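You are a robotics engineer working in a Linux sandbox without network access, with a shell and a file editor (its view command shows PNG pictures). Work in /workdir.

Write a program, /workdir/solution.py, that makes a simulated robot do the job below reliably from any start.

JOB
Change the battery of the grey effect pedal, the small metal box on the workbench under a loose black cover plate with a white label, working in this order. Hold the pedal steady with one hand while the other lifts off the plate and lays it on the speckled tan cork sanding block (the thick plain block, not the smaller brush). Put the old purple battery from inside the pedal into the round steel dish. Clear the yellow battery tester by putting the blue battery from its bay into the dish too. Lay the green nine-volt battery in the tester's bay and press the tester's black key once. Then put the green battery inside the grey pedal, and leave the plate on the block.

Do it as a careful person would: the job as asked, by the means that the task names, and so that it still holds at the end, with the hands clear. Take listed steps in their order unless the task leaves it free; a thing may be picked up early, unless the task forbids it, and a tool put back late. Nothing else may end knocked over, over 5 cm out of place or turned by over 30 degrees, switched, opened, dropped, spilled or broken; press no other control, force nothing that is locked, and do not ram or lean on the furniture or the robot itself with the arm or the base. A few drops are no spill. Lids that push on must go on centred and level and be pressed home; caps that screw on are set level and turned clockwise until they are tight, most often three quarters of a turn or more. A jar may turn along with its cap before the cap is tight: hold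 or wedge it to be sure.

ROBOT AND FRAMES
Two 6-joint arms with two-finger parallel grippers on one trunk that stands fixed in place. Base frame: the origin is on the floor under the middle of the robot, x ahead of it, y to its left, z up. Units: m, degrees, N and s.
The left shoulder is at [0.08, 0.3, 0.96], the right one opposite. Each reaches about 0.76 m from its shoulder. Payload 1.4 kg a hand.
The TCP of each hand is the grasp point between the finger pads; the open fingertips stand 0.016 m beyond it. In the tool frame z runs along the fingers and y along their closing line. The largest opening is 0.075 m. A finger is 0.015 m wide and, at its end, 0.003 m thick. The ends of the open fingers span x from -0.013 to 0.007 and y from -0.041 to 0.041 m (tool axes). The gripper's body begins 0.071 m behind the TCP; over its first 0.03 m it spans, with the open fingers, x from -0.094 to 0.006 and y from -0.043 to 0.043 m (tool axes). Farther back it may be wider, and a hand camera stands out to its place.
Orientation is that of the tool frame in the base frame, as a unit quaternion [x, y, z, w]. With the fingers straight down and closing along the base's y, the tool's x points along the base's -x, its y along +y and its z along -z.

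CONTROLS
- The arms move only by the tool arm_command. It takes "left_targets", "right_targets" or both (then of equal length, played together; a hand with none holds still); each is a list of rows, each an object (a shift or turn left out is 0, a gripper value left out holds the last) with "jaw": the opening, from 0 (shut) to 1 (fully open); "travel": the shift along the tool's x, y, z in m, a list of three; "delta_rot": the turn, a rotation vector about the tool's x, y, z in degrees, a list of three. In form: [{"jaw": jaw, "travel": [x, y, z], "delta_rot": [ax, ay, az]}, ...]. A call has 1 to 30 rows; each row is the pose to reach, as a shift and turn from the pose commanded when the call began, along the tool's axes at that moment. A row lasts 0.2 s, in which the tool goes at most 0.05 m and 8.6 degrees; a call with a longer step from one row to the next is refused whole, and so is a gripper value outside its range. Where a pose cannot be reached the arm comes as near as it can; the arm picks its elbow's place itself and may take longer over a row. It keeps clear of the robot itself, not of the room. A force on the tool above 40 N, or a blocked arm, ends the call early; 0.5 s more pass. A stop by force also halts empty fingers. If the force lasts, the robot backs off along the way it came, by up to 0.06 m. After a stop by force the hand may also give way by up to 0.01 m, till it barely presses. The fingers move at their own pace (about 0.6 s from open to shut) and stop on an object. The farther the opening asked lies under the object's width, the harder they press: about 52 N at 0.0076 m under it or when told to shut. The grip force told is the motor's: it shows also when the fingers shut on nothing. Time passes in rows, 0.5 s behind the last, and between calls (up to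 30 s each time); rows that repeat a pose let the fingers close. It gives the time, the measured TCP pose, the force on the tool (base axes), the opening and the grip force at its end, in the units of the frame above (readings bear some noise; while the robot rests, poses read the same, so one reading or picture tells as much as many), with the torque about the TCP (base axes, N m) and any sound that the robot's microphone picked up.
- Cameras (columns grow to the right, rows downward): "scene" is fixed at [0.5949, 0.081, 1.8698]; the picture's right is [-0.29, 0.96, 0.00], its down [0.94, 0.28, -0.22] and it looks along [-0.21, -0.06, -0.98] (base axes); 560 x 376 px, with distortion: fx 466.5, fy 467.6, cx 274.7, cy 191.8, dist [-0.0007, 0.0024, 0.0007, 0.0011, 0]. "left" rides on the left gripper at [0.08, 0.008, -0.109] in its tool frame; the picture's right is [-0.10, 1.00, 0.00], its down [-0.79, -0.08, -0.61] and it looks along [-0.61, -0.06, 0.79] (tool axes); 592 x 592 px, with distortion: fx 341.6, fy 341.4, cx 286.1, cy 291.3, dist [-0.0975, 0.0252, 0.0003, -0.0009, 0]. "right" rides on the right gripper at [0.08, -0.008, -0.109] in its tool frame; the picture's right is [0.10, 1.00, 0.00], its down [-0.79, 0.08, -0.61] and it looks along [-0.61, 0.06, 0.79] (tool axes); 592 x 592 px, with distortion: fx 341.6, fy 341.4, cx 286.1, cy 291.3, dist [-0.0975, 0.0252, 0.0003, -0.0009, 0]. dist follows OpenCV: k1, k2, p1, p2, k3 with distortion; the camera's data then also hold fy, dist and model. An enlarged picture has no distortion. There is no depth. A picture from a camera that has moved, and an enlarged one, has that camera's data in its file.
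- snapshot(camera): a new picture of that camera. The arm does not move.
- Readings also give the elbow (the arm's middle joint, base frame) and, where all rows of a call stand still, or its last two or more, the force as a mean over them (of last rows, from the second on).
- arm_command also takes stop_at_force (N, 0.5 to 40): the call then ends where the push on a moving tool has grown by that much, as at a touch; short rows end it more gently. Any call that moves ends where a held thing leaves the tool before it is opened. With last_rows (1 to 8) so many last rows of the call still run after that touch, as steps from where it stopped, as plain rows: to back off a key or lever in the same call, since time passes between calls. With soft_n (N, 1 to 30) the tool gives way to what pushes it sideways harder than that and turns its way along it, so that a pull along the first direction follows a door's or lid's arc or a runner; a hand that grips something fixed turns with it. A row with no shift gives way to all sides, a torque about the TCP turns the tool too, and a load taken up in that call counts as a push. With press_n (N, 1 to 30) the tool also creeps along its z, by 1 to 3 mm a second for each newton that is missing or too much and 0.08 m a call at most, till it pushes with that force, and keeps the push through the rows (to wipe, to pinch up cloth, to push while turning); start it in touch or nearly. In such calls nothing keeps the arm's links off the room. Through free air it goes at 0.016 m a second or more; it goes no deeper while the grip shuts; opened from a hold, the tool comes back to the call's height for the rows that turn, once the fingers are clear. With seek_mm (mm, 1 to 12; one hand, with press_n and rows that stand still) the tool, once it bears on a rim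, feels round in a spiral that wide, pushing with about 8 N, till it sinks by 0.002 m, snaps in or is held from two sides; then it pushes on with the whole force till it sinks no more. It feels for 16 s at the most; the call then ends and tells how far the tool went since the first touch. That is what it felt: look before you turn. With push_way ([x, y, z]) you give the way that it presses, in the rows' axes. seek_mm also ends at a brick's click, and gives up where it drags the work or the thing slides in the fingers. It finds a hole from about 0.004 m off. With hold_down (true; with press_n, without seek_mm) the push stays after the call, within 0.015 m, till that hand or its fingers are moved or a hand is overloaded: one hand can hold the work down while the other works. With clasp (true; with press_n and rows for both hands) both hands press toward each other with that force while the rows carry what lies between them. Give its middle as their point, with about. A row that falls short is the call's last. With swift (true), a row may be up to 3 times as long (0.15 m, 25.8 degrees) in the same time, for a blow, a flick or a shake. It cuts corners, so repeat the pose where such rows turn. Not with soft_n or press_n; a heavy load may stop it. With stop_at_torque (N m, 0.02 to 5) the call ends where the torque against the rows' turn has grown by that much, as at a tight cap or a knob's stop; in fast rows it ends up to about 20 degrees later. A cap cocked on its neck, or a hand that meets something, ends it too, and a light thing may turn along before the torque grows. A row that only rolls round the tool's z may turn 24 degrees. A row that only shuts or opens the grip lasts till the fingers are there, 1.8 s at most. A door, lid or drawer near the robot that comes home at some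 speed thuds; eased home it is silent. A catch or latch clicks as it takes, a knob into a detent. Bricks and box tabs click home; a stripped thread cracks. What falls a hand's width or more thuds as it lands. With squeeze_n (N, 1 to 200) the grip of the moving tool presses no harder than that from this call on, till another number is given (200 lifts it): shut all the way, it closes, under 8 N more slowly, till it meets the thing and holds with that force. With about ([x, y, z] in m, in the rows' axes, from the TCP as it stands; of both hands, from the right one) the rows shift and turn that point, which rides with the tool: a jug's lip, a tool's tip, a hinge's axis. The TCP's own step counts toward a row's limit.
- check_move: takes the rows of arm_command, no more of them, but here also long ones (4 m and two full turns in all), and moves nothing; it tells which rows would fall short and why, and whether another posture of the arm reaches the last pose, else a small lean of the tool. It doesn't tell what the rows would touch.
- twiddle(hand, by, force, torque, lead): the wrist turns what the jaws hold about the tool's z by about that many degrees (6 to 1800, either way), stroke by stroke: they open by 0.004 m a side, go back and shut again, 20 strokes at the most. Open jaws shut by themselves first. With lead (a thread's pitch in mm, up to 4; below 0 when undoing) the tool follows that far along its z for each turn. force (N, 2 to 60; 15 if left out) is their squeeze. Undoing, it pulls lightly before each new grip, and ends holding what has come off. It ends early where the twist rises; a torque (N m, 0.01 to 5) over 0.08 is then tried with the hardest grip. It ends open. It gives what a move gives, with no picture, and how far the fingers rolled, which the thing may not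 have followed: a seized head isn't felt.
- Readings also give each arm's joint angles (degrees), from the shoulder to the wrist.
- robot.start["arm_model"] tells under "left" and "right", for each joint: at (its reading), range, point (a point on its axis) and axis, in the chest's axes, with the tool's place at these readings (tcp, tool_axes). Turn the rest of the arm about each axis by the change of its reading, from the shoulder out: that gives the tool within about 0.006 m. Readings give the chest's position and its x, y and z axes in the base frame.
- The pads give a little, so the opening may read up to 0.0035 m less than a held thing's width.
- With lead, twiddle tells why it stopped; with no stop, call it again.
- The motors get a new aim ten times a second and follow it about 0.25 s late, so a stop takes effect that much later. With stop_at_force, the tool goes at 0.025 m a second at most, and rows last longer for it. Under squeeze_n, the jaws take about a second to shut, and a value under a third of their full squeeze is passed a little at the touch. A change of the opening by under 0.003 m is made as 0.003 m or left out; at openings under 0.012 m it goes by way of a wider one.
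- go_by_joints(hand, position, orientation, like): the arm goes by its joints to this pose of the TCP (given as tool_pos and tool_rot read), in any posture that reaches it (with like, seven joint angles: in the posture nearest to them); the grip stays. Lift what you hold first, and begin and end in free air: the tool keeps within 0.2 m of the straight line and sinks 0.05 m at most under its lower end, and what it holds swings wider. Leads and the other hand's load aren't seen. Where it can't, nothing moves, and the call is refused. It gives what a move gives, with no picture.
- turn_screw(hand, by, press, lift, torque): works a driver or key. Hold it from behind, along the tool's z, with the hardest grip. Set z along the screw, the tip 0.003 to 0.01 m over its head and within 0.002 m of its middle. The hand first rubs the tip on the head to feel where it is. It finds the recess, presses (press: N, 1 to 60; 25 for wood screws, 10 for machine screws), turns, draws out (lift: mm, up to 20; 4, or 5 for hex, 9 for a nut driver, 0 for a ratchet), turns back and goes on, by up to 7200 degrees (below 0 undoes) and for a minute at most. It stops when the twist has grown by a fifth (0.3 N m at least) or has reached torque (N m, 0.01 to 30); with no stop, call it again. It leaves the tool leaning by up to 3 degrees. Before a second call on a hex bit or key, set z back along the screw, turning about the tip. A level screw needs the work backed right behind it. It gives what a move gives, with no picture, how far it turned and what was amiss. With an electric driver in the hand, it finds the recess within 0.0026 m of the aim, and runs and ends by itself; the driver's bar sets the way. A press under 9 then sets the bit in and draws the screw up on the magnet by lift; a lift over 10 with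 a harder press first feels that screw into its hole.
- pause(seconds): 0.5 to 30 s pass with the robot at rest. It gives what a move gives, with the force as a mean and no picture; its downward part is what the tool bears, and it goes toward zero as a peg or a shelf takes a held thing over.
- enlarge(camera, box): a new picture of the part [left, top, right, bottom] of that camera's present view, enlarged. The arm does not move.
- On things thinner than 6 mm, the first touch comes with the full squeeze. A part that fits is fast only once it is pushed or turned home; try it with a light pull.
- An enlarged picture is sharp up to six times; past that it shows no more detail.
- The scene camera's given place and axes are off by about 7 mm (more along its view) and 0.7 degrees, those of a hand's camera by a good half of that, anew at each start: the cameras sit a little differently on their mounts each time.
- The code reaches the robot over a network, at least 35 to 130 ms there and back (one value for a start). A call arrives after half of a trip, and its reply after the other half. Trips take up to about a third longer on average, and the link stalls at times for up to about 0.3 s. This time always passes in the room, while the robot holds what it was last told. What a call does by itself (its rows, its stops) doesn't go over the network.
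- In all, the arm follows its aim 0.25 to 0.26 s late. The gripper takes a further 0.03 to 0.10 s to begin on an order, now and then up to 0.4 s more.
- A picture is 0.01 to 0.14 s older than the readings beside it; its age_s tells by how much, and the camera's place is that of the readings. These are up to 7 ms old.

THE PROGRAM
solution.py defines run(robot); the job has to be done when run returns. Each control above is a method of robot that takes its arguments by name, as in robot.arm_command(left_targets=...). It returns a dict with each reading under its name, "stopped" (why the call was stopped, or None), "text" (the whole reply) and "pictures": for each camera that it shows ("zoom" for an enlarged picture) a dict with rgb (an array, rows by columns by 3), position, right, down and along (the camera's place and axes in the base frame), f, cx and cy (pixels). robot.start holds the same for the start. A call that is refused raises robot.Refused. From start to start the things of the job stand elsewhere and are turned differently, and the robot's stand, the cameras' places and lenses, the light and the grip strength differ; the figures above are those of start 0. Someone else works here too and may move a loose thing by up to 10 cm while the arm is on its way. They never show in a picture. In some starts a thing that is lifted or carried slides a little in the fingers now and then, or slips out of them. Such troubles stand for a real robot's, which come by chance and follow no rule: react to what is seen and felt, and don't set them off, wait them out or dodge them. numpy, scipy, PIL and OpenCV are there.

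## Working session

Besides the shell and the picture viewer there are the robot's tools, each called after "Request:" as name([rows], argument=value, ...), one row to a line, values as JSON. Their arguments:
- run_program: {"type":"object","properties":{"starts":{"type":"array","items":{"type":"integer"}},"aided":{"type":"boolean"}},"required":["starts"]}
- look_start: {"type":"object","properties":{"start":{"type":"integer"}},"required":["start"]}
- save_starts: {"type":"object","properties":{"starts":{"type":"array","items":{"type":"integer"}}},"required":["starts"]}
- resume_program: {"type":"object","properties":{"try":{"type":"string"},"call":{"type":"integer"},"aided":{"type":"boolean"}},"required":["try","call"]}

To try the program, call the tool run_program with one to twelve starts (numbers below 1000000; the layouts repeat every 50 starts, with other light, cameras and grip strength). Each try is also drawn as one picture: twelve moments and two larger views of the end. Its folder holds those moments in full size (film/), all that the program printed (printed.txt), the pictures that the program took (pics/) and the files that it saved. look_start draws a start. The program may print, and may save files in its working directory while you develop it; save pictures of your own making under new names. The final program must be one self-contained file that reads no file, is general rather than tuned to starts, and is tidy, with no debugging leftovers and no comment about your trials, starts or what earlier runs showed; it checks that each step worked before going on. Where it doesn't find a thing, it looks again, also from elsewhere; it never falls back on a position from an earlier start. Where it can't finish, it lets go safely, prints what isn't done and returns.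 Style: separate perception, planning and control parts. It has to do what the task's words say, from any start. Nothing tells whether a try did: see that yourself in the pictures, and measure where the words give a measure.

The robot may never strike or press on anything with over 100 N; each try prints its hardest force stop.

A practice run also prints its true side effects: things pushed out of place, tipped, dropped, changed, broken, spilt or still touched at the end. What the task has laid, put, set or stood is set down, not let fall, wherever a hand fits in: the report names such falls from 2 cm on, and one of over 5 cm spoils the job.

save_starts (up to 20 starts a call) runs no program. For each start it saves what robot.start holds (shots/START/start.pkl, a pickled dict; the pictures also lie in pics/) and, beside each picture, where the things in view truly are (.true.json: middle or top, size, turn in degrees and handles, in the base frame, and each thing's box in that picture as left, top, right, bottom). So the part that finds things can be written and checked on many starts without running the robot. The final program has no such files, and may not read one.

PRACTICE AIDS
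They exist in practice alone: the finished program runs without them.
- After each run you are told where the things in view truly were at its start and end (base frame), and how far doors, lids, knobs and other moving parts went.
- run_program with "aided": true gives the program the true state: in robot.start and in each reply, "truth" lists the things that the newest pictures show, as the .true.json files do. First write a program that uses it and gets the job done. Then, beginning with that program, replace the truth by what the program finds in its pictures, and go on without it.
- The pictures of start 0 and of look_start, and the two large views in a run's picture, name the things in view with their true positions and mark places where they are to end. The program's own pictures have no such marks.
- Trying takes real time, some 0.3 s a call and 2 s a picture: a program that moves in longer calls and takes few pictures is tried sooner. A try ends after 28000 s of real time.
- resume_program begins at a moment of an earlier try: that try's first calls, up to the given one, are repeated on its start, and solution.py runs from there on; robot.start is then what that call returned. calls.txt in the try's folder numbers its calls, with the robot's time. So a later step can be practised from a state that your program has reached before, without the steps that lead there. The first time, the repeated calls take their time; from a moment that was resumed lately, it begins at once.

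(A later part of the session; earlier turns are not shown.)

View /workdir/runs/012_start0/film.png

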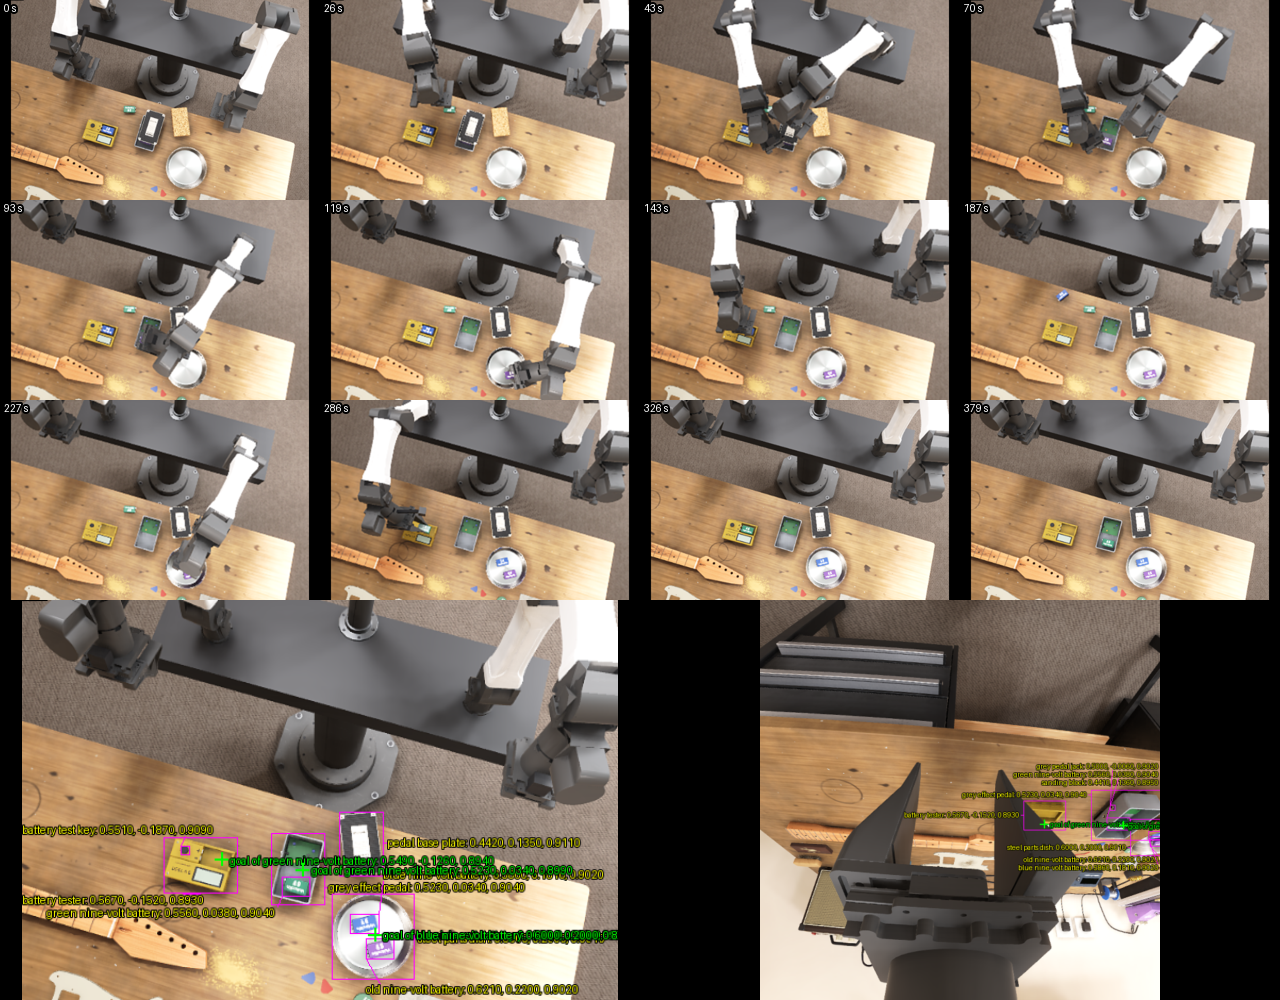

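```bash
cd /workdir/runs/012_start0 && ls | head -20; wc trace.txt; cut -c1-260 trace.txt | head -190
```

```text
calls.txt
film
film.png
looks.pkl
pics
printed.txt
solution.py
trace.txt
v005_scene.jpg
v008_left.jpg
v012_right.jpg
v014_right.jpg
v017_right.jpg
v019_right.jpg
v023_left.jpg
v025_left.jpg
v027_left.jpg
v031_left.jpg
v033_left.jpg
v035_left.jpg
  346  6570 34921 trace.txt
   #1 t=3 left rows=10  [ 279.1  300.3 1000. ] w=75.0 g=0 F= [ 1.6  0.3 -0.3]
   #2 t=5 right rows=10  [ 278.9 -300.7 1000.8] w=75.0 g=0 F= [ 0.5 -0.1 -1.4]
   #3 t=7 left rows=4  [ 269.3  339.7 1060.1] w=75.0 g=0 F= [ 1.5 -1.6 -1.4]
   #4 t=8 right rows=4  [ 270.8 -340.7 1059.6] w=75.0 g=0 F= [ 0.7  0.9 -1. ]
  survey #5 7.1s pla 0.22/206 e[-0.3 -7.5  0.5]-0 | ped 0.95/143 e[ 0.4 -8.7  0. ]1 | tes 0.17/236 e[ 2.6 -8.4  0. ]1 | blo 0.97/104 e[-0.9 -7.3 -0. ]-1 | dis 0.94/180 e[ 0.  -6.1  0. ] | blu 0.97/23 e[ -1.9 -11.1 -13.5]-179 | gre 0.95/39 e[-1.4 -9.   0.5]0
   #6 t=18 left rows=13  [ 434.1  107.6 1041.3] w=75.0 g=0 F= [-1.1  0.1 -0.6]
  mount left True [  82.7    9.  -115.3] 0.8277492709136168
  look #8 left 1.0s corr [-0.3 -6.7 -1.   2.3  0.5 -1.9] pla 0.78/199 e[-0.5 -7.6  0.5]-0 | ped 0.95/148 e[-0.7 -7.8  0. ]0 | blo 0.88/102 e[-1.1 -7.5  0. ]0 | dis 0.81/147 e[-0.7 -7.7 -0. ] | gre 0.78/43 e[ 0.5 -6.7  0.5]2
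   #9 t=23 left rows=13  [ 271.7  347.2 1060.5] w=75.0 g=0 F= [ 3.2 -1.   3.7]
   #10 t=26 right rows=13  [ 433.4 -107.6 1039. ] w=75.0 g=0 F= [-4.4 -3.9 -2.5]
  mount right True [  81.8  -11.  -117.8] 0.7702033270521629
  look #12 right 0.9s corr [-1.1 -5.6  2.8  2.  -1.1 -0.2] pla 0.92/173 e[-0.6 -7.9  0.5]-0 | ped 0.97/114 e[-0.3 -7.4  0. ]0 | tes 0.87/196 e[ 0.2 -6.3  0. ]-0 | blo 0.87/87 e[-1.3 -8.1 -0. ]-0 | blu? 0.43/14 e[ -1.9 -11.1 -13.5]-179 | gre 0.89/43 e[ 0.5 -6.2
INSPECT pedal
   #13 t=29 right rows=6  [ 485.8   14.3 1002.1] w=75.0 g=0 F= [-2.  -2.4 -0.8]
  look #14 right 1.1s corr [-1.4  0.3 -2.6 -0.3  0.  -0. ] pla 0.88/206 e[-0.9 -7.5  0.5]-0 | ped 0.91/135 e[ 0.  -7.4  0. ]0 | tes 0.81/137 e[ 0.2 -6.7  0. ]0 | blo 0.84/76 e[-0.9 -8.3 -0. ]-0 | dis 0.89/155 e[-0.9 -7.6 -0. ]
   #15 t=32 right rows=1 jaw=22.0 [ 486.5   14.8 1003. ] w=22.0 g=0 F= [-5.  -5.2 -3.5]
 approach right pedal cost 1.51 at [572.  -13.7 934.9] yaw 45 pitch 45 roll 0 open 22
   #16 t=34 right rows=7  [575.   -9.3 958.5] w=22.0 g=0 F= [0.3 0.3 1.1]
  look #17 right 0.8s corr [-2.1  0.6  1.1 -0.1  0.1  0.2] pla 0.82/132 e[-1.3 -8.3  0.5]-1 | ped 0.89/118 e[ 0.1 -6.2  0. ]0 | tes 0.84/46 e[ 0.8 -5.8  0. ]0 | blo? 0.29/18 e[-0.9 -8.3 -0. ]-0 | dis 0.73/143 e[-0.7 -9.  -0. ]
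   #18 t=35 right rows=2  [576.4  -7.1 950.1] w=22.0 g=0 F= [-7.2 -2.7 -2.6]
  look #19 right 1.0s corr [ 0.9 -0.7 -0.2 -0.  -0.  -0.2] pla 0.83/128 e[-1.5 -8.5  0.5]-1 | ped 0.87/116 e[-0.  -5.4  0. ]0 | tes 0.83/49 e[ 0.9 -4.7  0. ]0 | blo? 0.22/14 e[-0.9 -8.3 -0. ]-0 | dis 0.66/136 e[ -1.5 -10.   -0. ]
  steer miss [ 1.   0.3 -0.6 -0. ] angle 0.5
   #20 t=38 right rows=5  [576.6  -5.5 931.5] w=22.0 g=0 F= [-1.6 -1.5  0.3]
  lowered; off by [0.7 0.7 0. ] () {'slack': 0.003}
   #21 t=39 right rows=1 jaw=0.0 [575.6  -5.6 931.2] w=13.6 g=15 F= [3.6 1.3 2.2]
MOVE plate
INSPECT plate
   #22 t=43 left rows=17  [ 471.3   40.4 1038.1] w=75.0 g=0 F= [ 2.6 -0.6  2.9]
  look #23 left 1.3s corr [ 0.4  1.6 -2.4  0.  -0.1  0.2] pla 0.72/206 e[-0.4 -8.2  0.5]0 | ped 0.88/148 e[-0.4 -8.   0. ]1 | tes 0.88/156 e[ 0.3 -5.9  0. ]-0 | blo 0.97/34 e[-0.9 -8.7 -0. ]-0 | dis 0.92/114 e[-1.1 -7.9 -0. ] | blu? 0.38/15 e[ -1.9 -11.1 -13.5
 plan 0.2s ('left plate cost 3.53 at [438.2  27.8 939.1] yaw 0 pitch 30 roll 0 open 75', '->', 'block', '')
 approach left plate cost 3.53 at [438.2  27.8 939.1] yaw 0 pitch 30 roll 0 open 75
   #24 t=48 left rows=13  [437.7  30.8 964.2] w=75.0 g=0 F= [-0.6  1.1  1.5]
  look #25 left 1.4s corr [0.7 1.4 1.9 0.1 0.4 0.1] pla 0.83/206 e[-0.7 -7.7  0.5]0 | ped 0.83/147 e[ 0.3 -8.1  0. ]1 | tes 0.76/165 e[-0.4 -5.7  0. ]-0 | blo 0.88/103 e[-1.  -7.9  0. ]-0 | dis 0.71/114 e[-1.7 -8.7 -0. ] | blu? 0.24/12 e[ -1.9 -11.1 -13.5]-179
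   #26 t=51 left rows=2  [437.4  30.6 955.3] w=75.0 g=0 F= [0.8 0.2 1.7]
  look #27 left 1.0s corr [ 0.3  0.2 -0.2 -0.1  0.1 -0. ] pla 0.84/206 e[-0.7 -7.7  0.5]0 | ped 0.88/145 e[ 0.3 -7.9  0. ]1 | tes 0.77/148 e[-0.7 -5.4  0. ]0 | blo 0.88/101 e[-0.9 -7.9  0. ]0 | dis 0.72/110 e[-2.  -8.9 -0. ] | blu? 0.00/14 e[ -1.9 -11.1 -13.5]
  steer miss [ 0.1 -0.   0.8  0.1] angle 0.3
   #28 t=53 left rows=4  [437.7  30.5 941.4] w=75.0 g=0 F= [0.7 0.8 1.9]
  lowered; off by [ 0.2 -0.2  0.3] () {'slack': np.float64(0.003000000001968132)}
   #29 t=54 left rows=1 jaw=0.0 [438.2  30.5 941.2] w=71.0 g=36 F= [-2.6  2.8  1. ]
   #30 t=56 left rows=3  [435.6  31.9 957.5] w=71.0 g=36 F= [-0.8  1.4 -2.3]
  look #31 left 1.2s corr [ 0.2 -0.  -0.8  0.   0.2  0. ] pla* 0.88/195 e[-0.1 -7.4  0.3]0 | ped 0.76/61 e[ 0.2 -7.7  0. ]1 | tes 0.77/155 e[-0.7 -5.1  0. ]-0 | blo 0.87/104 e[-0.8 -7.9  0. ]-0 | dis 0.71/112 e[-2.3 -9.5 -0. ] | blu? 0.00/14 e[ -1.9 -11.1 -13.
     grip [-45.3   0.2  37.2]  yaw 0 pitch 29 roll 0 load tilt [-0.7  0.5]
 approach left block cost 0.03 at [386.5 106.7 921.4] yaw 22 pitch 30 roll -0 open 75
   #32 t=59 left rows=8  [385.3 107.5 959.5] w=71.0 g=37 F= [ 2.5 -3.   0.4]
  look #33 left 0.5s corr [-0.9 -2.2  0.5  0.2  0.2 -0.7] pla* 0.90/195 e[ 0.6 -8.4 -0. ]-0 | ped 0.88/142 e[ 0.3 -7.8  0. ]1 | blo 0.64/60 e[-0.5 -8.2  0. ]-0 | dis 0.83/96 e[-2.6 -8.5 -0. ]
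     grip [-45.2   0.2  37.3]  yaw 20 pitch 31 roll -2 load tilt [ 0.8 -2.2]
   #34 t=61 left rows=3  [386.3 110.4 941.1] w=71.0 g=36 F= [-0.1  0.  -0.3]
  look #35 left 2.0s corr [ 0.4  0.2  0.6 -0.  -0.2 -0.1] pla* 0.86/195 e[ 0.1 -8.4  0.2]-1 | ped 0.89/127 e[ 0.3 -7.9  0. ]1 | blo? 0.55/54 e[-0.5 -8.2  0. ]-0 | dis 0.86/143 e[-3.  -8.5 -0. ]
     grip [-45.1   0.2  37.3]  yaw 21 pitch 29 roll -0 load tilt [-0.6 -0.2]
  steer miss [0.5 1.7 1.3 0.1] angle 0.4
   #36 t=64 left rows=6  [389.7 111.1 922. ] w=71.0 g=36 F= [ 0.5 -1.6  2.7]
  lowered; off by [ 1.9 -0.5 -1.2] () {'push': 0.004, 'slack': 0.003}
   #37 t=66 left rows=3 jaw=75.0 [389.8 111.  922. ] w=75.0 g=0 F= [-3.2  2.   0.4]
   #38 t=67 left rows=3  [391.3 110.3 938. ] w=75.0 g=0 F= [ 0.2  0.2 -2.3]
INSPECT plate
   #39 t=70 left rows=11  [ 442.1  133.3 1022.2] w=75.0 g=0 F= [-5.3  3.  -3.8]
  look #40 left 0.6s corr [-2.1 -1.4  1.  -0.3 -0.7  0.8] pla 0.96/206 e[-0.5 -8.4  0.5]0 | ped 0.93/206 e[ 0.2 -8.5  0. ]1 | dis 0.85/147 e[-1.5 -7.4 -0. ] | gre 0.77/43 e[ 0.8 -8.5  0.5]1
   #41 t=72 right rows=1 jaw=22.0 [576.8  -5.7 931.3] w=21.6 g=0 F= [2.2 0.5 2. ]
   #42 t=73 right rows=3  [577.9  -5.  947.1] w=21.6 g=0 F= [-3.9 -2.5 -0.7]
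MOVE purple battery
INSPECT purple battery
   #43 t=76 left rows=13  [ 274.6  350.9 1060. ] w=75.0 g=0 F= [2.6 0.2 1.4]
   #44 t=81 right rows=21  [ 272.1 -334.  1059.2] w=21.6 g=0 F= [2.8 0.3 2. ]
  survey #45 1.5s pla 0.73/206 e[-0.5 -8.4  0.5]0 | ped 0.93/250 e[ 0.2 -8.5  0. ]1 | tes 0.80/198 e[-0.7 -5.1  0. ]-0 | dis 0.99/180 e[-1.5 -7.4 -0. ] | pur 0.91/43 e[-0.  -7.7  0.5]0 | blu 0.97/23 e[ -1.9 -11.1 -13.5]-179 | gre 0.95/39 e[ 0.8 -8.5  0.5]1
   #46 t=87 left rows=18  [ 521.8   34.9 1014.2] w=75.0 g=0 F= [-6.1  4.8 -5.1]
  look #47 left 1.1s corr [ 0.7  1.5 -2.2  0.1  0.2  0.1] ped 0.93/222 e[-0.1 -8.3  0. ]1 | tes 0.88/236 e[-0.2 -5.3  0. ]-0 | dis 0.97/91 e[-1.5 -7.7 -0. ] | pur 0.78/50 e[ 0.7 -9.1  0.5]0 | blu? 0.38/22 e[ -1.9 -11.1 -13.5]-179 | gre 0.89/21 e[ 0.3 -8.3  0.5
 plan 0.1s ('left purple battery cost 3.63 at [549.7  27.  917.3] yaw -90 pitch 50 roll -0 open 34', '->', 'dish', '')
   #48 t=90 left rows=1 jaw=34.0 [ 522.6   35.7 1009.8] w=34.0 g=0 F= [ 2.1 -1.7  1.1]
 approach left purple battery cost 3.63 at [549.7  27.  917.3] yaw -90 pitch 50 roll -0 open 34
   #49 t=93 left rows=16  [551.2  35.4 969. ] w=34.0 g=0 F= [-5.7  0.4 -1.1]
  look #50 left 0.7s corr [-0.1  0.2 -1.  -0.4  0.3 -0.3] ped 0.76/239 e[ 0.2 -7.5  0. ]1 | tes 0.91/170 e[ 0.2 -5.8  0. ]0 | pur 0.84/17 e[-0.1 -9.5  0.5]0
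   #51 t=95 left rows=3  [547.7  33.9 950. ] w=34.0 g=0 F= [-2.4  0.6 -0.4]
  look #52 left 1.6s corr [ 0.7  1.  -0.3 -0.   0.1  0.2] ped 0.78/224 e[-0.4 -8.1  0. ]1 | tes 0.74/102 e[-0.4 -5.9  0. ]1 | dis 0.99/22 e[-1.1 -7.6 -0. ] | pur? 0.00/7 e[-0.1 -9.5  0.5]0
  steer miss [ 0.3  0.5  3.9 -0.1] angle 0.5
   #53 t=98 left rows=4  [550.6  32.  937.9] w=34.0 g=0 F= [ 7.9 -2.3  1.3]
  lowered; off by [ 2.6 -1.4 -1.1] () {'slack': inf}
  look #54 left 1.1s corr [ 0.3  0.4 -0.5 -0.   0.   0. ] ped 0.58/124 e[-0.7 -8.2  0. ]1 | tes? 0.00/41 e[-0.4 -5.9  0. ]1 | dis 0.96/25 e[-1.  -7.8 -0. ] | pur? 0.00/0 e[-0.1 -9.5  0.5]0
  steer miss [-2.9 -1.   1.6 -0.1] angle 0.4
   #55 t=100 left rows=2  [548.5  33.1 937.5] w=34.0 g=0 F= [ 8.1 -1.8  1.7]
   #56 t=102 left rows=2  [548.6  32.6 944.9] w=34.0 g=0 F= [-3.2  1.4 -1.6]
   #57 t=102 left rows=2  [546.3  33.6 938.9] w=34.0 g=0 F= [ 7.5 -0.6  1.2]
   #58 t=103 left rows=2  [549.8  32.2 943.9] w=34.0 g=0 F= [-3.6 -0.4 -1.5]
  look #59 left 0.9s corr [-0.3  0.1  0.6  0.  -0.1 -0. ] ped 0.75/180 e[-0.9 -8.1  0. ]1 | tes 0.66/81 e[-0.1 -6.   0. ]1 | dis 0.99/26 e[-0.8 -8.  -0. ] | pur? 0.00/0 e[-0.1 -9.5  0.5]0
  steer miss [-1.8 -0.7 -5.   0.1] angle 0.7
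   #60 t=105 left rows=2  [551.1  31.3 942.4] w=34.0 g=0 F= [-1.2  1.1 -1.8]
   #61 t=106 left rows=2  [546.8  33.  940.8] w=34.0 g=0 F= [-3.7  1.3 -2.2]
   #62 t=107 left rows=2  [547.9  32.8 941.9] w=34.0 g=0 F= [ 4.4 -0.4  0.8]
  look #63 left 3.3s corr [-0.  -0.1 -0.6 -0.  -0.   0. ] ped 0.73/167 e[-0.9 -8.   0. ]1 | tes? 0.28/82 e[-0.1 -6.   0. ]1 | dis 0.99/25 e[-0.8 -8.  -0. ] | pur? 0.00/0 e[-0.1 -9.5  0.5]0
  steer miss [ 0.2 -0.1 -2.5  0. ] angle 0.1
   #64 t=112 left rows=5  [549.2  32.7 924.4] w=33.8 g=0 F= [ 7.8 -2.   3.3]
  lowered; off by [ 1.1 -0.2  2. ] () {'slack': np.float64(0.00366666666760355)}
   #65 t=113 left rows=1 jaw=0.0 [549.3  32.8 924.5] w=24.8 g=36 F= [10.2 -2.   1.8]
   #66 t=115 left rows=6  [550.   32.5 964.9] w=24.8 g=36 F= [-6.7  2.3 -2.8]
  look #67 left 0.6s corr [-0.7  0.1  0.7 -0.1 -0.  -0. ] ped 0.82/216 e[-0.6 -7.9  0. ]1 | tes 0.91/151 e[-0.4 -8.8  0. ]1 | pur* 0.91/20 e[-1.5 -9.3  0.4]0
     grip [ 6.7 -0.1 15.5]  yaw -90 pitch 50 roll 1 load tilt [0.7 0.6]
 approach left dish cost 0.00 at [613.8 216.8 917.1] yaw -60 pitch 50 roll 0 open 30
   #68 t=119 left rows=13  [614.5 225.3 964.5] w=24.8 g=36 F= [ 7.5 -0.2  1. ]
  look #69 left 0.7s corr [-0.6 -0.3  1.3  0.2  0.1 -0. ] pla 0.68/22 e[ 0.4 -8.3  0.4]0 | ped 0.73/173 e[-1.  -8.4  0. ]1 | dis 0.74/163 e[-1.2 -7.6 -0. ] | pur* 0.92/47 e[-1.  -8.7  0.8]1
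     grip [ 6.5 -0.  15.3]  yaw -60 pitch 50 roll 1 load tilt [0.  0.6]
   #70 t=121 left rows=2  [613.  225.7 959. ] w=24.8 g=36 F= [-0.3  0.2 -0.6]
  look #71 left 0.7s corr [-0.1 -0.   0.3  0.2 -0.1  0. ] pla 0.70/23 e[ 0.8 -8.2  0.3]0 | ped 0.80/124 e[-0.9 -8.6  0. ]0 | dis 0.73/163 e[-1.7 -7.6 -0. ] | pur* 0.90/20 e[-1.6 -8.4  0.5]1
     grip [ 6.6 -0.  15.4]  yaw -60 pitch 50 roll 1 load tilt [-0.5  0.4]
  steer miss [ 0.8  1.2 -3.9 -0.1] angle 0.3
   #72 t=124 left rows=12  [616.6 224.7 921. ] w=24.8 g=36 F= [1.3 0.6 1.7]
  lowered; off by [ 2.2 -0.2  0.2] () {'push': 0.004, 'slack': 0.003}
   #73 t=126 left rows=3 jaw=30.0 [616.6 224.6 921.5] w=29.8 g=0 F= [-6.7 -0.6 -0.3]
   #74 t=127 left rows=6  [618.8 224.3 951.3] w=29.8 g=0 F= [-3.3 -0.6 -1.1]
INSPECT purple battery
   #75 t=131 left rows=14  [ 591.1  219.7 1009.7] w=29.8 g=0 F= [-3.2  0.5 -4.3]
  look #76 left 0.4s corr [-0.6  0.1  0.4  0.  -0.1 -0. ] dis 0.88/173 e[-1.6 -7.7 -0. ] | pur 0.78/50 e[-1.4 -7.7 -0.1]1
MOVE blue battery
INSPECT blue battery
   #77 t=135 left rows=14  [ 275.   348.5 1060.4] w=29.8 g=0 F= [ 1.8 -1.5  1.8]
   #78 t=138 right rows=14  [ 531.8 -135.3  990.5] w=21.6 g=0 F= [3.  1.2 3.3]
  look #79 right 3.4s corr [ 1.5 -2.6  0.8  0.1  0.3  0.2] ped 0.88/140 e[-0.7 -8.7  0. ]-0 | tes 0.90/220 e[-0.4 -8.1  0. ]-0 | blu 0.94/39 e[-1.1 -4.2  3.6]-176 | gre 0.99/23 e[-0.5 -7.7  0.5]0
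 plan 1.0s ('right blue battery cost 3.72 at [ 549.8 -133.7  926.5] yaw 4 pitch 28 roll 4 open 62', '->', 'bench', (np.float64(1.3237522426798753), array([ 0.5, -0.2]), 0))
   #80 t=143 right rows=1 jaw=62.0 [ 531.9 -135.2  990.5] w=61.6 g=0 F= [-3.  -1.5 -1.3]
 approach right blue battery cost 3.72 at [ 549.8 -133.7  926.5] yaw 4 pitch 28 roll 4 open 62
   #81 t=145 right rows=3  [ 551.9 -125.1  960.7] w=61.6 g=0 F= [0.2 0.8 2.7]
  look #82 right 0.7s corr [-1.1  2.   0.3 -0.1 -0.   0.1] ped 0.90/99 e[-0.5 -8.3  0. ]-0 | tes 0.90/220 e[-0.6 -8.1  0. ]-0 | dis? 0.34/42 e[-1.6 -7.7 -0. ] | blu 0.96/39 e[-0.4 -8.4  2.9]4
   #83 t=147 right rows=3  [ 552.4 -127.9  940.4] w=61.6 g=0 F= [0.3 0.  2.5]
  look #84 right 0.6s corr [-0.3  0.2 -0.1 -0.  -0.  -0. ] ped 0.92/84 e[-0.4 -8.1  0. ]-0 | tes 0.88/208 e[-0.6 -8.   0. ]-0 | dis? 0.37/26 e[-1.6 -7.7 -0. ] | blu 0.94/39 e[-0.2 -8.8  3. ]4
  steer miss [-1.4  0.7 -0.5  0.2] angle 0.7
   #85 t=148 right rows=2  [ 553.  -129.8  939.1] w=61.6 g=0 F= [-4.1 -1.4 -0.6]
  look #86 right 0.6s corr [ 0.1 -0.3  0.1 -0.   0.  -0. ] ped 0.91/82 e[-0.6 -8.1  0. ]-0 | tes 0.88/213 e[-0.6 -7.7  0. ]-0 | dis? 0.32/21 e[-1.6 -7.7 -0. ] | blu 0.94/39 e[-0.2 -8.7  3. ]4
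  steer miss [1.  0.3 0.8 0.1] angle 0.7
   #87 t=150 right rows=5  [ 553.1 -128.7  923.4] w=61.6 g=0 F= [-2.3  0.4  1.3]
  lowered; off by [-0.1  0.1  0.5] () {'slack': np.float64(0.0036670854559320842)}
   #88 t=152 right rows=1 jaw=0.0 [ 553.3 -128.7  923.5] w=43.8 g=36 F= [ 0.4 -0.4  1.2]
   #89 t=153 right rows=4  [ 552.6 -129.1  944.5] w=43.8 g=36 F= [-5.6 -2.3 -2.5]
  look #90 right 0.7s corr [ 0.4  0.2  0.  -0.  -0.1 -0.1] ped 0.91/83 e[-0.8 -7.   0. ]0 | tes 0.81/115 e[-0.7 -6.9  0. ]-0 | dis? 0.42/19 e[-1.6 -7.7 -0. ] | blu* 0.99/35 e[-0.5 -6.7  0.9]2
     grip [10.3 -1.9 21.4] SLID yaw 4 pitch 28 roll 3 load tilt [-1.6 -1.1]
 approach right bench cost 1.32 at [ 470.  -164.5  912.3] yaw 60 pitch 29 roll 1 open 52
   #91 t=158 right rows=15  [ 473.5 -157.   972.1] w=43.8 g=36 F= [9.3 0.5 2.3]
  look #92 right 0.6s corr [ 0.4 -0.2 -0.9  0.5  0.   0.3] ped 0.81/142 e[-1.  -7.2  0. ]1 | tes 0.87/234 e[-0.7 -7.6  0. ]-0 | blu* 0.96/34 e[ 1.3 -7.   0. ]2 | gre 0.93/50 e[-0.5 -6.7  0.5]-0
     grip [ 9.9 -1.9 21.4]  yaw 60 pitch 34 roll -3 load tilt [3.9 3.9]
   #93 t=160 right rows=5  [ 471.2 -158.5  927.4] w=43.8 g=36 F= [-0.7  0.1  0.3]
  look #94 right 0.6s corr [ 0.7  0.  -0.   0.  -0.2 -0.5] pla 0.75/82 e[-0.5 -8.5  0.2]0 | ped 0.83/113 e[-1.  -7.6  0. ]1 | tes 0.85/211 e[-1.1 -7.5  0. ]-0 | blu* 0.97/35 e[ 1.4 -6.4 -0.5]2 | gre 0.95/29 e[ 0.4 -5.9  0.5]-0
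     grip [10.  -1.9 21.4]  yaw 59 pitch 29 roll 1 load tilt [ 0.6 -0.9]
  steer miss [0.6 0.1 2.4 0.5] angle 0.5
   #95 t=162 right rows=6  [ 471.7 -157.7  909.5] w=43.8 g=36 F= [ 2.1 -0.3  4.2]
  lowered; off by [ 0.9  0.4 -0.3] () {'push': 0.004, 'slack': 0.003}
   #96 t=164 right rows=3 jaw=52.0 [ 472.  -157.6  909.8] w=51.8 g=0 F= [-1.9 -0.4  0.6]
   #97 t=165 right rows=2  [ 473.5 -157.9  920.7] w=51.8 g=0 F= [ 4.8  0.5 -0.4]
INSPECT blue battery
   #98 t=168 right rows=14  [ 472.7 -158.6  995.3] w=51.8 g=0 F= [-7.6 -2.7 -4.3]
  look #99 right 0.8s corr [ 0.1 -0.4 -0.3 -0.  -0.1  0.1] ped 0.85/217 e[-0.4 -7.3  0. ]0 | tes 0.89/198 e[-0.9 -7.1  0. ]-1 | blu 0.99/50 e[ 0.8 -7.5  0.5]1 | gre 0.95/50 e[-0.3 -6.4  0.5]-0
 plan 0.2s ('left blue battery cost 0.81 at [ 466.1 -162.   901.9] yaw -32 pitch 45 roll -0 open 40', '->', 'dish', '')
   #100 t=170 left rows=1 jaw=40.0 [ 274.4  348.4 1060. ] w=39.8 g=0 F= [ 1.3 -0.1  1. ]
 approach left blue battery cost 0.81 at [ 466.1 -162.   901.9] yaw -32 pitch 45 roll -0 open 40
   #101 t=173 right rows=12  [ 269.2 -331.8 1059. ] w=51.8 g=0 F= [3.2 1.3 3.8]
   #102 t=179 left rows=26  [ 464.7 -161.5  967.1] w=39.8 g=0 F= [-4.4  7.1 -1.8]
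  look #103 left 2.4s corr [ 0.6  1.2 -2.5  0.1  0.7 -0.2] tes 0.78/236 e[-2.1 -6.7  0. ]0 | blu 0.98/39 e[-3.1 -6.5  2.8]-180 | gre 0.98/22 e[ 0.7 -7.1  0.5]-0
PRINT Trying again: the blue battery has moved.
   #104 t=187 left rows=26  [ 274.9  349.3 1062.6] w=39.8 g=0 F= [ 2.7 -0.5  1.7]
  survey #105 1.6s pla 0.74/206 e[-0.5 -8.5  0.2]0 | ped 0.93/250 e[-0.4 -7.3  0. ]0 | tes 0.80/198 e[-2.1 -6.7  0. ]0 | dis 0.99/180 e[-1.6 -7.7 -0. ] | pur 0.97/40 e[-1.4 -7.7 -0.1]1 | blu 0.98/39 e[-3.1 -6.5  2.8]-180 | gre 0.95/39 e[ 0.7 -7.1  0.5]-0
MOVE blue battery
INSPECT blue battery
   #106 t=191 right rows=10  [ 428.3 -192.9  996.9] w=51.8 g=0 F= [-5.4 -2.5 -2.4]
  look #107 right 0.6s corr [ 0.7  0.1 -0.3 -0.  -0.2  0. ] ped 0.83/220 e[-0.5 -7.6  0. ]0 | tes 0.86/165 e[-1.7 -6.8  0. ]-0 | blu 0.98/39 e[-3.  -6.6  2.8]-180 | gre 0.92/50 e[-0.  -6.7  0.5]-0
 plan 0.2s ('left blue battery cost 0.81 at [ 420.  -198.6  904.2] yaw -33 pitch 45 roll -0 open 40', '->', 'dish', '')
 approach left blue battery cost 0.81 at [ 420.  -198.6  904.2] yaw -33 pitch 45 roll -0 open 40
   #108 t=195 right rows=10  [ 268.7 -332.5 1058.6] w=51.8 g=0 F= [2.2 1.5 2.6]
   #109 t=201 left rows=28  [ 418.1 -200.2  968.5] w=39.8 g=0 F= [-1.8  3.   0.5]
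  look #110 left 0.6s corr [-1.3 -0.5 -0.3  0.1 -0.1  0. ] tes 0.78/182 e[-1.4 -6.9  0. ]0 | blu 0.99/50 e[-0.7 -8.2  2.7]0 | gre 0.97/16 e[ 0.5 -6.3  0.5]0
   #111 t=203 left rows=5  [ 417.6 -195.2  927.5] w=39.8 g=0 F= [ 0.6 -1.   2.6]
  look #112 left 0.6s corr [-1.  -0.8 -0.  -0.1 -0.3  0. ] tes 0.58/180 e[-1.6 -6.5  0. ]1 | blu 0.99/50 e[-0.6 -8.1  2.7]0 | gre 0.91/17 e[ 1.5 -6.2  0.5]0
  steer miss [ 0.7  2.2  1.1 -0.2] angle 0.5
   #113 t=206 left rows=5  [ 420.3 -197.2  914.6] w=39.8 g=0 F= [-1.  -0.8  1.9]
  lowered; off by [ 0.4 -1.4  3.3] () {'slack': np.float64(0.0037771245905990534)}
   #114 t=207 left rows=1 jaw=0.0 [ 420.5 -197.5  908.9] w=25.2 g=35 F= [ 1.8 -3.4  1.4]
   #115 t=208 left rows=3  [ 421.2 -196.8  932.2] w=25.2 g=35 F= [-4.   5.2 -1.8]
  look #116 left 0.3s corr [-0.3 -0.2 -0.5  0.   0.  -0. ] tes 0.72/182 e[-1.4 -6.3  0. ]1 | blu* 0.96/18 e[-1.1 -7.7  2.4]0 | gre 0.95/17 e[ 1.6 -6.1  0.5]0
     grip [ 3.   0.1 11.3]  yaw -33 pitch 44 roll -1 load tilt [-1.1 -0.7]
 approach left dish cost 0.16 at [577.  178.9 912.1] yaw -60 pitch 45 roll 0 open 30
   #117 t=215 left rows=29  [579.2 188.9 962.9] w=25.2 g=35 F= [-6.7 -0.4 -1.3]
  look #118 left 0.8s corr [ 2.   0.6  3.5 -0.1 -0.4  0.4] pla 0.84/62 e[-0.4 -7.9  0.2]1 | ped 0.79/241 e[-0.8 -8.2  0. ]1 | dis 0.81/163 e[-1.8 -7.6 -0. ] | pur 0.73/50 e[-1.1 -7.9  0. ]1 | blu* 0.94/18 e[-2.4 -7.2  0.7]1
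     grip [ 2.8 -0.  11.1]  yaw -59 pitch 46 roll 1 load tilt [1.1 1.7]
   #119 t=217 left rows=3  [579.  187.1 948.1] w=25.2 g=35 F= [-1.7  0.   2. ]
  look #120 left 0.6s corr [ 0.4  1.1 -0.9 -0.   0.1 -0. ] pla 0.85/65 e[-0.4 -7.8  0.1]1 | ped 0.75/225 e[-1.1 -8.7 -0. ]1 | dis 0.75/155 e[-2.  -7.8 -0. ] | pur 0.71/49 e[-1.2 -8.3  0.1]1 | blu* 0.92/18 e[-2.7 -6.9  0.9]1
     grip [ 3.  -0.1 11.2]  yaw -60 pitch 45 roll 0 load tilt [-0.5  0.4]
  steer miss [-1.7  1.7  1.8 -0.2] angle 0.2
   #121 t=220 left rows=10  [581.4 184.9 916.6] w=25.2 g=36 F= [5.2 0.8 4.1]
  lowered; off by [3.  0.2 1. ] () {'push': 0.004, 'slack': 0.003}
   #122 t=222 left rows=3 jaw=30.0 [581.2 185.2 914.8] w=30.2 g=0 F= [0.3 1.1 0.8]
   #123 t=224 left rows=6  [582.4 185.7 944.3] w=30.2 g=0 F= [-6.7  0.9 -3.1]
INSPECT blue battery
   #124 t=227 left rows=14  [ 562.9  182.  1011.6] w=30.2 g=0 F= [-6.2  2.2 -3. ]
  look #125 left 0.7s corr [-0.3 -0.5  1.6  0.  -0.1 -0.3] pla 0.96/28 e[-1.2 -8.6  0.1]0 | ped 0.95/102 e[-0.8 -8.7  0. ]1 | dis 0.85/178 e[-1.6 -7.5 -0. ] | pur 0.84/50 e[-1.1 -7.7  0.1]1 | blu 0.78/50 e[-0.8 -7.5  0.1]1
MOVE green battery
```

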